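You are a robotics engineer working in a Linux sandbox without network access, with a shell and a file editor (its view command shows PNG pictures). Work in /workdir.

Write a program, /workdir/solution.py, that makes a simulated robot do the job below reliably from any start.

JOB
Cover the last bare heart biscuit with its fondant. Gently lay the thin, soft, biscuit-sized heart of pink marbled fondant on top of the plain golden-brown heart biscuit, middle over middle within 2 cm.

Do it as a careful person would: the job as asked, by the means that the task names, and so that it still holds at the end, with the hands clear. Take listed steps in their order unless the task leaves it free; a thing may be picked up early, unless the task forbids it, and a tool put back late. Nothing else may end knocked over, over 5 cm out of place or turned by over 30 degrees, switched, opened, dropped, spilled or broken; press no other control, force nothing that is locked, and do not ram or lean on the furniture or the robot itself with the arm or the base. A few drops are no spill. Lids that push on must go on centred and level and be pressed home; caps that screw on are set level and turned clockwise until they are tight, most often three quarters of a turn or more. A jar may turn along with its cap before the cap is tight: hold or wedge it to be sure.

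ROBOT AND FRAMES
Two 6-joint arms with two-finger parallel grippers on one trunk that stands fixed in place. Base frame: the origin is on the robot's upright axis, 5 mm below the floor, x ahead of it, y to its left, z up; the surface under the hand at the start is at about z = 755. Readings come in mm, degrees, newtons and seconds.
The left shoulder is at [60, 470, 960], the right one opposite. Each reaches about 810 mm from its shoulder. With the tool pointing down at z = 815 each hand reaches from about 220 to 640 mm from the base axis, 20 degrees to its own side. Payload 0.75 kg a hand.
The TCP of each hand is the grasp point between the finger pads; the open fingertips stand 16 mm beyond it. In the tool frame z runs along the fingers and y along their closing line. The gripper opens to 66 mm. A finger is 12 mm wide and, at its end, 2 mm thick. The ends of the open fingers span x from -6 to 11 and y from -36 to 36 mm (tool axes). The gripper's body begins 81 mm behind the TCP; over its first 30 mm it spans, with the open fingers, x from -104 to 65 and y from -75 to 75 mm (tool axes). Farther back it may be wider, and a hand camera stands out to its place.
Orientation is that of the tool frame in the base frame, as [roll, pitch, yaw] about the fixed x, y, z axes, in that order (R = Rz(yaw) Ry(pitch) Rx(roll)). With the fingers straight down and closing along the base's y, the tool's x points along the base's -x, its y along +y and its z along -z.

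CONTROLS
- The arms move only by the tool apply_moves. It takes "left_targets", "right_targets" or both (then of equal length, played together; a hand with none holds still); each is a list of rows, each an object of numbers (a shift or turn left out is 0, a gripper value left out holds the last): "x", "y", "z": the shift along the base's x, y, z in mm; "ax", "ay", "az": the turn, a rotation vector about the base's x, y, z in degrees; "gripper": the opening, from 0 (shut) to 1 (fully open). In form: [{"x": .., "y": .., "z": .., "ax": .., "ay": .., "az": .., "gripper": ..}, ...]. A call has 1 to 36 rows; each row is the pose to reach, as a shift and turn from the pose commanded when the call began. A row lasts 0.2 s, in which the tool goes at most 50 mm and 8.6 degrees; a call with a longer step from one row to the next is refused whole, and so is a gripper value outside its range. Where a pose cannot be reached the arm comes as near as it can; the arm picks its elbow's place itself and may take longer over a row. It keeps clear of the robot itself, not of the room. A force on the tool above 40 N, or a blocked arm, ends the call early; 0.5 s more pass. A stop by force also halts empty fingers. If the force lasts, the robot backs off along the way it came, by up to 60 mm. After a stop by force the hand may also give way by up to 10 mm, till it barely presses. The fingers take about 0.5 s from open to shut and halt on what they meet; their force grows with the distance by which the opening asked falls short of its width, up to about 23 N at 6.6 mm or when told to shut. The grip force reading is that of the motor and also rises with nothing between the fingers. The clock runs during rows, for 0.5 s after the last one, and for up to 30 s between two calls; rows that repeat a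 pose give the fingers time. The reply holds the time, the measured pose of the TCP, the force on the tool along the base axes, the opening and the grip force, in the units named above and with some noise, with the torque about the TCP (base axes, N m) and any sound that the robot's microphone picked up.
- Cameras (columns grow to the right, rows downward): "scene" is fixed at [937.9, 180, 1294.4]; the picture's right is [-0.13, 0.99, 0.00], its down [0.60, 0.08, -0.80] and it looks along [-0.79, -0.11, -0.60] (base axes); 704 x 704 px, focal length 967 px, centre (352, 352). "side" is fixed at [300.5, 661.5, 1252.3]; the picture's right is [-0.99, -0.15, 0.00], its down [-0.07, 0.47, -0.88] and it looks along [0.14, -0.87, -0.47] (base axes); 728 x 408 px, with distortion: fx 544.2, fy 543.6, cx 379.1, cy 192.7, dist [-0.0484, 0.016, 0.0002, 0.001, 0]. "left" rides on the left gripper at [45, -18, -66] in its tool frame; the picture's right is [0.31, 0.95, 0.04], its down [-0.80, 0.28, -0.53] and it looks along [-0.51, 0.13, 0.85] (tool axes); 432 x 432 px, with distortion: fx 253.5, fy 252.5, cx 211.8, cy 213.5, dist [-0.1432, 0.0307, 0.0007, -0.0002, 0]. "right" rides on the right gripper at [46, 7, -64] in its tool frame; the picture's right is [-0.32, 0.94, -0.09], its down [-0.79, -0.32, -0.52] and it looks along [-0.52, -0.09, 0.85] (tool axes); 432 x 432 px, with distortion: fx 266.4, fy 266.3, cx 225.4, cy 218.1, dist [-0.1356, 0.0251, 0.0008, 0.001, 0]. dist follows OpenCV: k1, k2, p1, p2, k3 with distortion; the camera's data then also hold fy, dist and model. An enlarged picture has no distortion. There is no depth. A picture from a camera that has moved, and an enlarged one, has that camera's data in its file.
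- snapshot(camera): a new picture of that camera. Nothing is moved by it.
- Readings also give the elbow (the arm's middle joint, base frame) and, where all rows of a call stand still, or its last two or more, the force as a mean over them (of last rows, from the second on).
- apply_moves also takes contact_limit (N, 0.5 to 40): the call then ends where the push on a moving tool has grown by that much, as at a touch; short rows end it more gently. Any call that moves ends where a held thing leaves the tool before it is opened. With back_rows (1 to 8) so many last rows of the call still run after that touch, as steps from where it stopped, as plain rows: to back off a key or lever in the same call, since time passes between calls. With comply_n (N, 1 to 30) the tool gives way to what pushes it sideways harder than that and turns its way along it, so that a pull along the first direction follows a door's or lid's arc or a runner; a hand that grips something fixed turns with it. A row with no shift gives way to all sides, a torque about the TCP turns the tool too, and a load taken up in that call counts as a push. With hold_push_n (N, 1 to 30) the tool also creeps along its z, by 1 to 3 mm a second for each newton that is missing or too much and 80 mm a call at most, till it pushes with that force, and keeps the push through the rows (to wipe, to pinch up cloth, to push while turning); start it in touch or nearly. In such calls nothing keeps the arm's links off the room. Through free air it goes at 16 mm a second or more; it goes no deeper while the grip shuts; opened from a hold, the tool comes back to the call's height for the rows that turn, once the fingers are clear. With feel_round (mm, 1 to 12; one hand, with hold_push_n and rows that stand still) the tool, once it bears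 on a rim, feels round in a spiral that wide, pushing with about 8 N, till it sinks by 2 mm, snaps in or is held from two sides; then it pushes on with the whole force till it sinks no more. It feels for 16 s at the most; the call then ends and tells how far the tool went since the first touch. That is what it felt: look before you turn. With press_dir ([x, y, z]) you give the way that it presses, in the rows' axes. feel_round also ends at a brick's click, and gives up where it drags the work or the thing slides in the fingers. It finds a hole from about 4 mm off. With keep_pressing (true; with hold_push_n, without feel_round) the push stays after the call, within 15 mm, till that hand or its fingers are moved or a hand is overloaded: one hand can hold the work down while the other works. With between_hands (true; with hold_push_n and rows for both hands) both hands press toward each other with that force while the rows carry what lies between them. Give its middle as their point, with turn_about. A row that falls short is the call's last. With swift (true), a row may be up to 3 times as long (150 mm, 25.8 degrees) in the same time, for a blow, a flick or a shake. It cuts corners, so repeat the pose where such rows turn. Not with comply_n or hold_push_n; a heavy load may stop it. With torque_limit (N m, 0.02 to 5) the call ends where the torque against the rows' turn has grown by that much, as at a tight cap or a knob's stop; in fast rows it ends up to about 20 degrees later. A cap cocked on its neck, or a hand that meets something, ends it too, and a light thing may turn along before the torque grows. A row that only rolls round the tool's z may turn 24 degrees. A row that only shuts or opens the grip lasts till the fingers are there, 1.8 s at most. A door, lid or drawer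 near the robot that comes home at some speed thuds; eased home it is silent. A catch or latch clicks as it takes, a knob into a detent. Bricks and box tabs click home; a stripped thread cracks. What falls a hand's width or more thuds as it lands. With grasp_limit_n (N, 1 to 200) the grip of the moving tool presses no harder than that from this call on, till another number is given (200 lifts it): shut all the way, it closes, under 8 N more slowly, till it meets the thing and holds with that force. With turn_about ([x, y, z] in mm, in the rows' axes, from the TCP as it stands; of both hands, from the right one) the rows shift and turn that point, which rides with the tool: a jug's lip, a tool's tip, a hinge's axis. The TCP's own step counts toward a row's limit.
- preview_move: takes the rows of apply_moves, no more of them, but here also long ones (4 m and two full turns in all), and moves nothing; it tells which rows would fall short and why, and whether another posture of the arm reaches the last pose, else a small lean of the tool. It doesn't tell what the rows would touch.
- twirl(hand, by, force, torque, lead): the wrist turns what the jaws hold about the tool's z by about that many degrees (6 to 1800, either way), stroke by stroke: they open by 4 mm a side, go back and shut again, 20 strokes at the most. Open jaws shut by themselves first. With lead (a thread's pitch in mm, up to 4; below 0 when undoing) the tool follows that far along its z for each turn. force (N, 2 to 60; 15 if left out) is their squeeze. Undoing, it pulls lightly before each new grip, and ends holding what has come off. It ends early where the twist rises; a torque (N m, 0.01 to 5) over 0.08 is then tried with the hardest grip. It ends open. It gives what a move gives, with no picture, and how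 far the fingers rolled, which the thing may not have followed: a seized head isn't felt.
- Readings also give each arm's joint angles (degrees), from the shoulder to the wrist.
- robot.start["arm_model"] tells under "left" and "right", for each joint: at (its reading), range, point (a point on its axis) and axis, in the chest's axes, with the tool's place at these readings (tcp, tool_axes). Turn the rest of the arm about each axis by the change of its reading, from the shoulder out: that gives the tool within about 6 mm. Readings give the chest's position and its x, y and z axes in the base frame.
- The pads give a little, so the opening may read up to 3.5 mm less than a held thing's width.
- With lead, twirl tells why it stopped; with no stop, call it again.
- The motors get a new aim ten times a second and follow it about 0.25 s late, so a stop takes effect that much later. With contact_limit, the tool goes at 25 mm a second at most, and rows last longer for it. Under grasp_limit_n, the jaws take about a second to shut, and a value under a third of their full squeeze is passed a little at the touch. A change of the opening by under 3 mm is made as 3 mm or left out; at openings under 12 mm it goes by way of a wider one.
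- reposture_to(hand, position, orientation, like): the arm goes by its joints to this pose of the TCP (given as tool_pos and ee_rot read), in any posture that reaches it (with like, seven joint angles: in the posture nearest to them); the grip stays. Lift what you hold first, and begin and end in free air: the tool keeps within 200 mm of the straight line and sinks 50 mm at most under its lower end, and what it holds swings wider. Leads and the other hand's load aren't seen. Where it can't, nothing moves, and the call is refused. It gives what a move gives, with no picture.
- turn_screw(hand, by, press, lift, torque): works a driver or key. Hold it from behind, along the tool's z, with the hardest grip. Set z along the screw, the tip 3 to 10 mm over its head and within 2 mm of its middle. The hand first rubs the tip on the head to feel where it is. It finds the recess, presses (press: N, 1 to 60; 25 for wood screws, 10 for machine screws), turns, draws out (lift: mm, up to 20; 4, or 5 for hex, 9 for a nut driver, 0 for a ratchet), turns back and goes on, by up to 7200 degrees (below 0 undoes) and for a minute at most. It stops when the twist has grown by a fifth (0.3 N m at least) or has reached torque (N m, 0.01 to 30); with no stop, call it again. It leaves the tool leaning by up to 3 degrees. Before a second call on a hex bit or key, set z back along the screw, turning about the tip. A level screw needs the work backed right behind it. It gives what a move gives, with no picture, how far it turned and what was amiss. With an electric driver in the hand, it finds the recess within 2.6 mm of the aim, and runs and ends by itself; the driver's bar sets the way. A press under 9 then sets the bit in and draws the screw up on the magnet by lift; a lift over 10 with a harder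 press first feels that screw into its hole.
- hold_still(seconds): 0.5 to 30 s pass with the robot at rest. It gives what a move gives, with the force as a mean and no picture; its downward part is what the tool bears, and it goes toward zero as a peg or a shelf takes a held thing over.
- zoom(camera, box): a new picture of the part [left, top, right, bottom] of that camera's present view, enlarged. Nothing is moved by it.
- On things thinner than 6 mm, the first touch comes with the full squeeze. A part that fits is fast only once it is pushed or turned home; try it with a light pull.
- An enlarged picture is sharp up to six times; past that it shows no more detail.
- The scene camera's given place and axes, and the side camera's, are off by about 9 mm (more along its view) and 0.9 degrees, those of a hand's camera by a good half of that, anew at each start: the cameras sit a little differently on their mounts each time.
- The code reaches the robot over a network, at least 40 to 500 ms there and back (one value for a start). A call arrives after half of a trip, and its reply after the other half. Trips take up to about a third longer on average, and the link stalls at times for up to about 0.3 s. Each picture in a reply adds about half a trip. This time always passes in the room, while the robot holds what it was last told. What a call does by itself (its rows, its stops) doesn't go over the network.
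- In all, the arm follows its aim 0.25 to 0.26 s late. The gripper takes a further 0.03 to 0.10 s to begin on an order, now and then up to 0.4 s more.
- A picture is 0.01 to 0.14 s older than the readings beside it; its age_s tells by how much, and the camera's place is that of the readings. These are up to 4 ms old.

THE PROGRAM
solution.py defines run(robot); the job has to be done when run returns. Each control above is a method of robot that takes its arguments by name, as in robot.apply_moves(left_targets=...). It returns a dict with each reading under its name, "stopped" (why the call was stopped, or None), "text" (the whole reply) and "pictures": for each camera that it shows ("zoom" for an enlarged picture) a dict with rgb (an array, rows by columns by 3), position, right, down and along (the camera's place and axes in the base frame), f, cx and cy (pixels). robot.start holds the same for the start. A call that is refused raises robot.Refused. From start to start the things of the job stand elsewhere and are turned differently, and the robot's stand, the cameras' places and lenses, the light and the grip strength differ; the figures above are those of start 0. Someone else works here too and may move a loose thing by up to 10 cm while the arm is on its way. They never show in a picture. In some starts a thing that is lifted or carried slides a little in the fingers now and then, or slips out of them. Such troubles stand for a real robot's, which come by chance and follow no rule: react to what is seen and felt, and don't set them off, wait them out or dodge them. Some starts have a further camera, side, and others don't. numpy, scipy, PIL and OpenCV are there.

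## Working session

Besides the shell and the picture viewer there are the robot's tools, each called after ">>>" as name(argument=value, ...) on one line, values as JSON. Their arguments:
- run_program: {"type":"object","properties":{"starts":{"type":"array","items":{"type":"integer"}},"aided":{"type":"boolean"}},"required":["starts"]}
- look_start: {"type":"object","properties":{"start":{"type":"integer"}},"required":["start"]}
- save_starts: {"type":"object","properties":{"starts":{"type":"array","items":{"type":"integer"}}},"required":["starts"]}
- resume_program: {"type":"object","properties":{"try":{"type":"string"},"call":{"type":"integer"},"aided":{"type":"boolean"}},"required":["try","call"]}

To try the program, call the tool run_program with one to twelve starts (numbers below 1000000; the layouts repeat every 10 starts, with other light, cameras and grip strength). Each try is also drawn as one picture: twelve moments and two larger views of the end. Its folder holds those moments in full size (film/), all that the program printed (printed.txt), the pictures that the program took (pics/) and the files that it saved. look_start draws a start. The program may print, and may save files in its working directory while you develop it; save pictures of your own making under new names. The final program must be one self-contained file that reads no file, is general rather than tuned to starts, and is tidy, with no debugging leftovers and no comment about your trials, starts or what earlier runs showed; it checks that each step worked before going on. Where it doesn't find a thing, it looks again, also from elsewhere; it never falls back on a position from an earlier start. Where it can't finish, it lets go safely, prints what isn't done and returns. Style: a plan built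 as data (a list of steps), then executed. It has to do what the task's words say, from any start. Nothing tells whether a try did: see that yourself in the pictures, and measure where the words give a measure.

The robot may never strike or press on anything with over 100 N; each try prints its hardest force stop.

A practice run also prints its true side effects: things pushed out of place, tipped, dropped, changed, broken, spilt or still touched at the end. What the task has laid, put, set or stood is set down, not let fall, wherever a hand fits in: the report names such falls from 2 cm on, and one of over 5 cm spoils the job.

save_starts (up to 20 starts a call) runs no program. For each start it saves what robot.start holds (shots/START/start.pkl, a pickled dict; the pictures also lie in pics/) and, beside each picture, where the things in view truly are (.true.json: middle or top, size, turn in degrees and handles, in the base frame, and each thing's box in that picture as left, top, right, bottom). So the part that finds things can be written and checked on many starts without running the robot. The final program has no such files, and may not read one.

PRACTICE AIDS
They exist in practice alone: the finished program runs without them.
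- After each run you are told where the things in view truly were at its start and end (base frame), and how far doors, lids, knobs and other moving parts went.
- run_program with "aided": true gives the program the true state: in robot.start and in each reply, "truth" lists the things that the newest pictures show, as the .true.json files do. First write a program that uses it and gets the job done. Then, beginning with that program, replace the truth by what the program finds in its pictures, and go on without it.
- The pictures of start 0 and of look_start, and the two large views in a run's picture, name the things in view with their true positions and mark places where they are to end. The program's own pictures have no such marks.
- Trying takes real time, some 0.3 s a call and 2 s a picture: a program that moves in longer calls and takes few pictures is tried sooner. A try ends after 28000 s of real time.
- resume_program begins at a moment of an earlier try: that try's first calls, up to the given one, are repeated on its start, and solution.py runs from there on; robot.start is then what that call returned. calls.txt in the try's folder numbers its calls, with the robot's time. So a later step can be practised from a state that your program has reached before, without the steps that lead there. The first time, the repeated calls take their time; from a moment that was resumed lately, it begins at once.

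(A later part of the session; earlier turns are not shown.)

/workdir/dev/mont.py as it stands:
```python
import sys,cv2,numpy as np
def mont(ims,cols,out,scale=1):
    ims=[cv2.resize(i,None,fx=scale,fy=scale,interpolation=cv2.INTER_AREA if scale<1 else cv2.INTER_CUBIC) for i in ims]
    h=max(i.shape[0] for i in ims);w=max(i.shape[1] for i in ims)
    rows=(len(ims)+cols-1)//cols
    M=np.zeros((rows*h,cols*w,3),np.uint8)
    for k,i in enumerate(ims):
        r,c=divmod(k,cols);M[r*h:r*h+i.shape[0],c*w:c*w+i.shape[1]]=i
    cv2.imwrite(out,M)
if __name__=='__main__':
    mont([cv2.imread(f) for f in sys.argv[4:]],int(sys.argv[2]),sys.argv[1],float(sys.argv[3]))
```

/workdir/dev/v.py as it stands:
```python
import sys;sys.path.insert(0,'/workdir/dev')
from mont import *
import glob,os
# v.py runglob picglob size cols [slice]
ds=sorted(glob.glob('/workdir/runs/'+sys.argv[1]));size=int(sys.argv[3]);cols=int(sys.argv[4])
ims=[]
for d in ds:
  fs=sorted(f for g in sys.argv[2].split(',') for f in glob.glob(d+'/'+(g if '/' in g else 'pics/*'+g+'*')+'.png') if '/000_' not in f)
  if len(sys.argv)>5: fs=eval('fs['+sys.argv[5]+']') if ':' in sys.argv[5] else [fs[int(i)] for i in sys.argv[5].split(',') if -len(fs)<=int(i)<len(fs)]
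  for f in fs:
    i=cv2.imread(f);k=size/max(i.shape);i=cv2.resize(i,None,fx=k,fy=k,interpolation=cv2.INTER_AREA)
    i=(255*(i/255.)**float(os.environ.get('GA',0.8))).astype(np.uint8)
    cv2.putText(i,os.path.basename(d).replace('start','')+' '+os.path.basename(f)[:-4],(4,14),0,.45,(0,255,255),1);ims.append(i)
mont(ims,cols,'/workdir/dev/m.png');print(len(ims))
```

```bash
cd /workdir && cmp solution.py runs/037_start50/solution.py && echo "same as run 037"; python3 dev/v.py '037_*' left,right 380 5 -1; cp dev/m.png dev/end037.png; for s in 53 55; do echo == $s; cut -c1-150 runs/037_start$s/calls.txt | sed -n '48,130p'; done
```

```text
same as run 037
10
== 53
48 68.0 s apply_moves
49 69.3 s apply_moves
50 70.7 s apply_moves
51 72.0 s apply_moves
52 73.3 s apply_moves
53 74.6 s apply_moves
54 75.9 s apply_moves
55 77.2 s apply_moves
56 78.5 s apply_moves
57 79.8 s apply_moves
58 81.2 s apply_moves
59 82.5 s apply_moves
60 83.8 s apply_moves
61 85.0 s apply_moves
62 86.4 s apply_moves
63 87.7 s apply_moves
64 87.9 s snapshot
65 90.4 s apply_moves
66 91.7 s apply_moves
67 94.1 s apply_moves
68 97.0 s apply_moves
69 97.2 s snapshot
70 97.5 s snapshot
71 102.4 s apply_moves
72 102.6 s snapshot
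73 106.3 s apply_moves
74 106.5 s snapshot
75 108.3 s apply_moves
76 110.0 s apply_moves
77 111.3 s apply_moves
78 112.7 s apply_moves
79 114.0 s apply_moves
80 115.3 s apply_moves
81 116.6 s apply_moves
82 117.9 s apply_moves
83 119.2 s apply_moves
84 120.5 s apply_moves
85 121.8 s apply_moves
86 123.1 s apply_moves
87 124.5 s apply_moves
88 125.8 s apply_moves
89 127.1 s apply_moves
90 128.4 s apply_moves
91 129.7 s apply_moves
92 131.0 s apply_moves
93 132.4 s apply_moves
94 133.8 s apply_moves
95 135.6 s apply_moves
96 137.3 s apply_moves
97 137.5 s snapshot
98 139.1 s apply_moves
99 139.3 s snapshot
100 141.1 s apply_moves
101 141.3 s snapshot
102 142.9 s apply_moves
103 143.2 s snapshot
104 144.9 s apply_moves
105 145.1 s snapshot
106 146.8 s apply_moves
107 147.0 s snapshot
108 148.8 s apply_moves
109 149.0 s snapshot
110 150.6 s apply_moves
111 150.8 s snapshot
112 152.7 s apply_moves
113 154.6 s apply_moves
114 156.3 s apply_moves
115 158.0 s apply_moves
116 158.2 s snapshot
117 159.8 s apply_moves
118 160.2 s snapshot
119 162.0 s apply_moves
120 164.7 s apply_moves
121 164.9 s snapshot
122 165.4 s snapshot
123 166.1 s snapshot
124 168.3 s apply_moves
125 169.8 s apply_moves
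== 55
48 74.1 s apply_moves
49 75.5 s apply_moves
50 76.9 s apply_moves
51 78.3 s apply_moves
52 79.8 s apply_moves
53 82.2 s apply_moves
54 84.0 s apply_moves
55 85.9 s apply_moves
56 87.7 s apply_moves
57 88.0 s snapshot
58 89.8 s apply_moves
59 90.1 s snapshot
60 92.1 s apply_moves
61 92.4 s snapshot
62 94.2 s apply_moves
63 94.5 s snapshot
64 96.4 s apply_moves
65 96.8 s snapshot
66 98.3 s apply_moves
67 98.6 s snapshot
68 100.6 s apply_moves
69 102.5 s apply_moves
70 104.3 s apply_moves
71 104.8 s snapshot
72 106.6 s apply_moves
73 106.8 s snapshot
74 108.8 s apply_moves
75 109.2 s snapshot
76 111.0 s apply_moves
77 111.3 s snapshot
78 113.2 s apply_moves
79 113.6 s snapshot
80 115.3 s apply_moves
81 115.6 s snapshot
82 117.6 s apply_moves
83 119.8 s apply_moves
84 120.2 s snapshot
85 121.2 s snapshot
86 122.0 s snapshot
87 125.9 s apply_moves
88 129.2 s apply_moves
89 131.5 s apply_moves
90 133.0 s apply_moves
91 134.4 s apply_moves
92 135.8 s apply_moves
93 137.2 s apply_moves
94 138.7 s apply_moves
95 140.0 s apply_moves
96 141.4 s apply_moves
97 142.9 s apply_moves
98 144.3 s apply_moves
99 145.7 s apply_moves
100 147.1 s apply_moves
101 148.6 s apply_moves
102 150.0 s apply_moves
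103 152.7 s apply_moves
104 154.6 s apply_moves
105 156.4 s apply_moves
106 158.2 s apply_moves
107 160.0 s apply_moves
108 162.1 s apply_moves
109 162.4 s snapshot
110 164.8 s apply_moves
111 165.2 s snapshot
112 166.1 s snapshot
113 166.9 s snapshot
```

View /workdir/dev/end037.png

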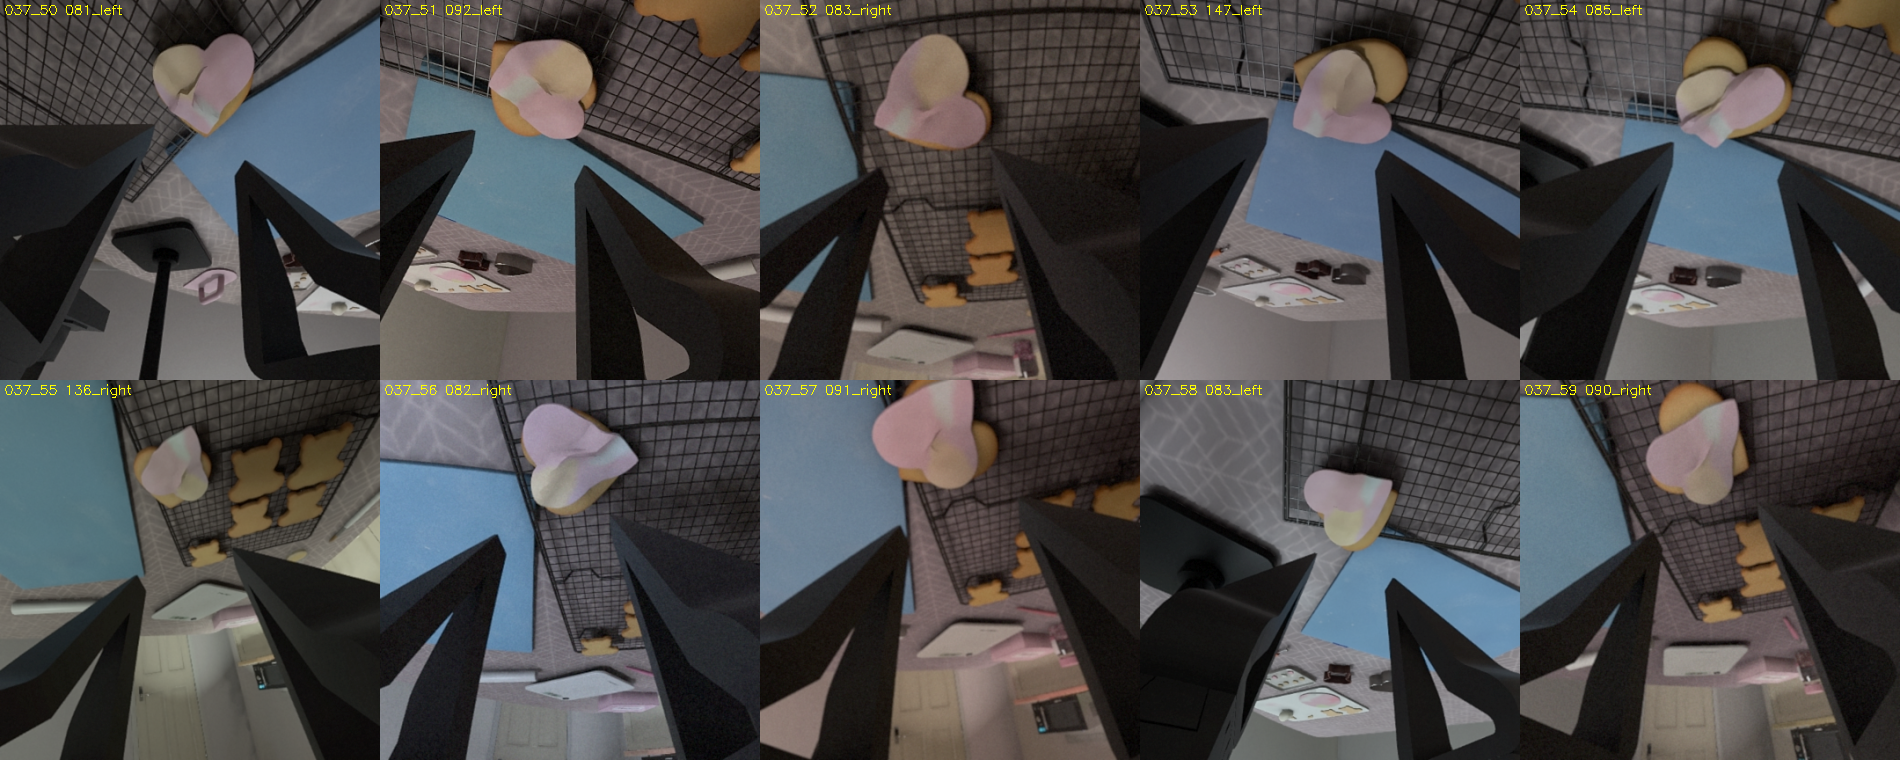

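```bash
cd /workdir && python3 dev/v.py '037_start53' left 300 5 0:10 && cp dev/m.png dev/extra53.png && python3 dev/v.py '037_start55' right 400 3 -3: && cp dev/m.png dev/extra55.png; cmp solution.py dev/final_v1.py && echo unchanged
```

```text
10
3
unchanged
```

View /workdir/dev/extra53.png

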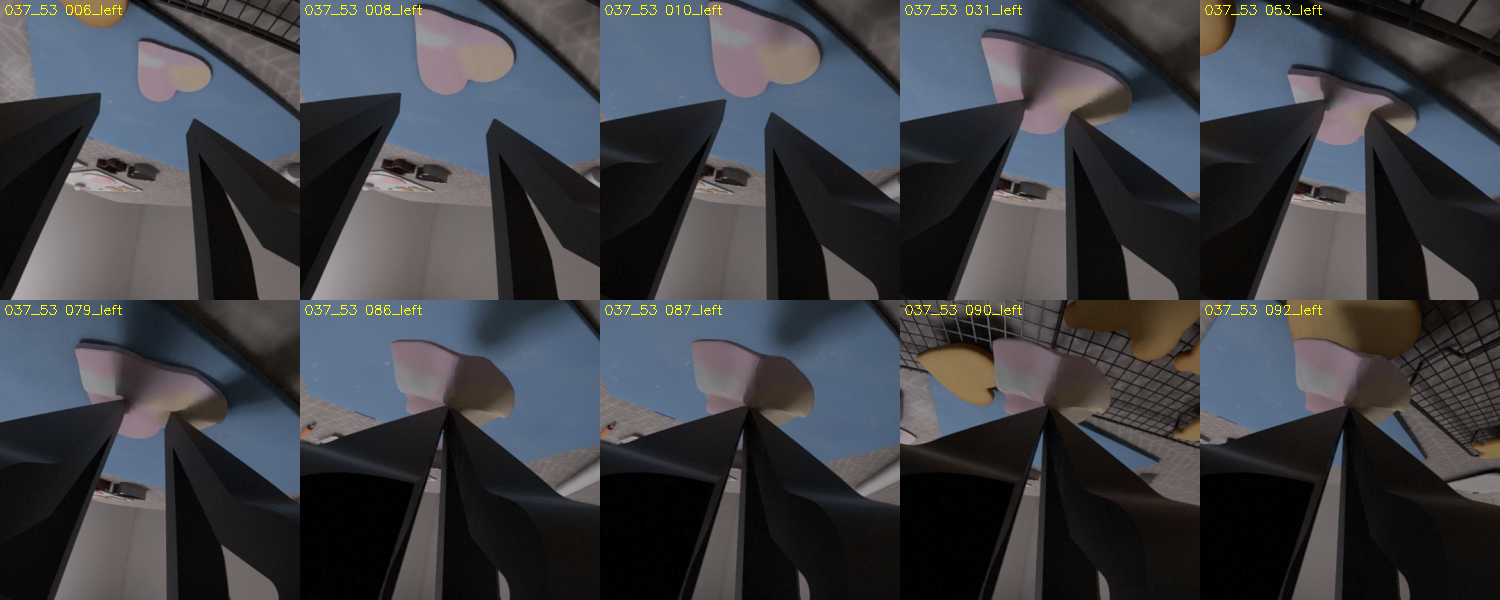

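View /workdir/dev/extra55.png

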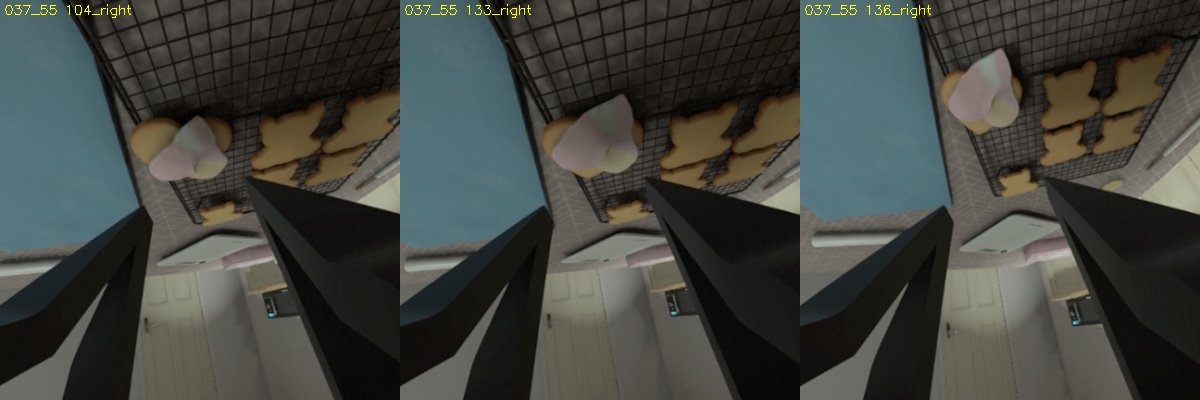

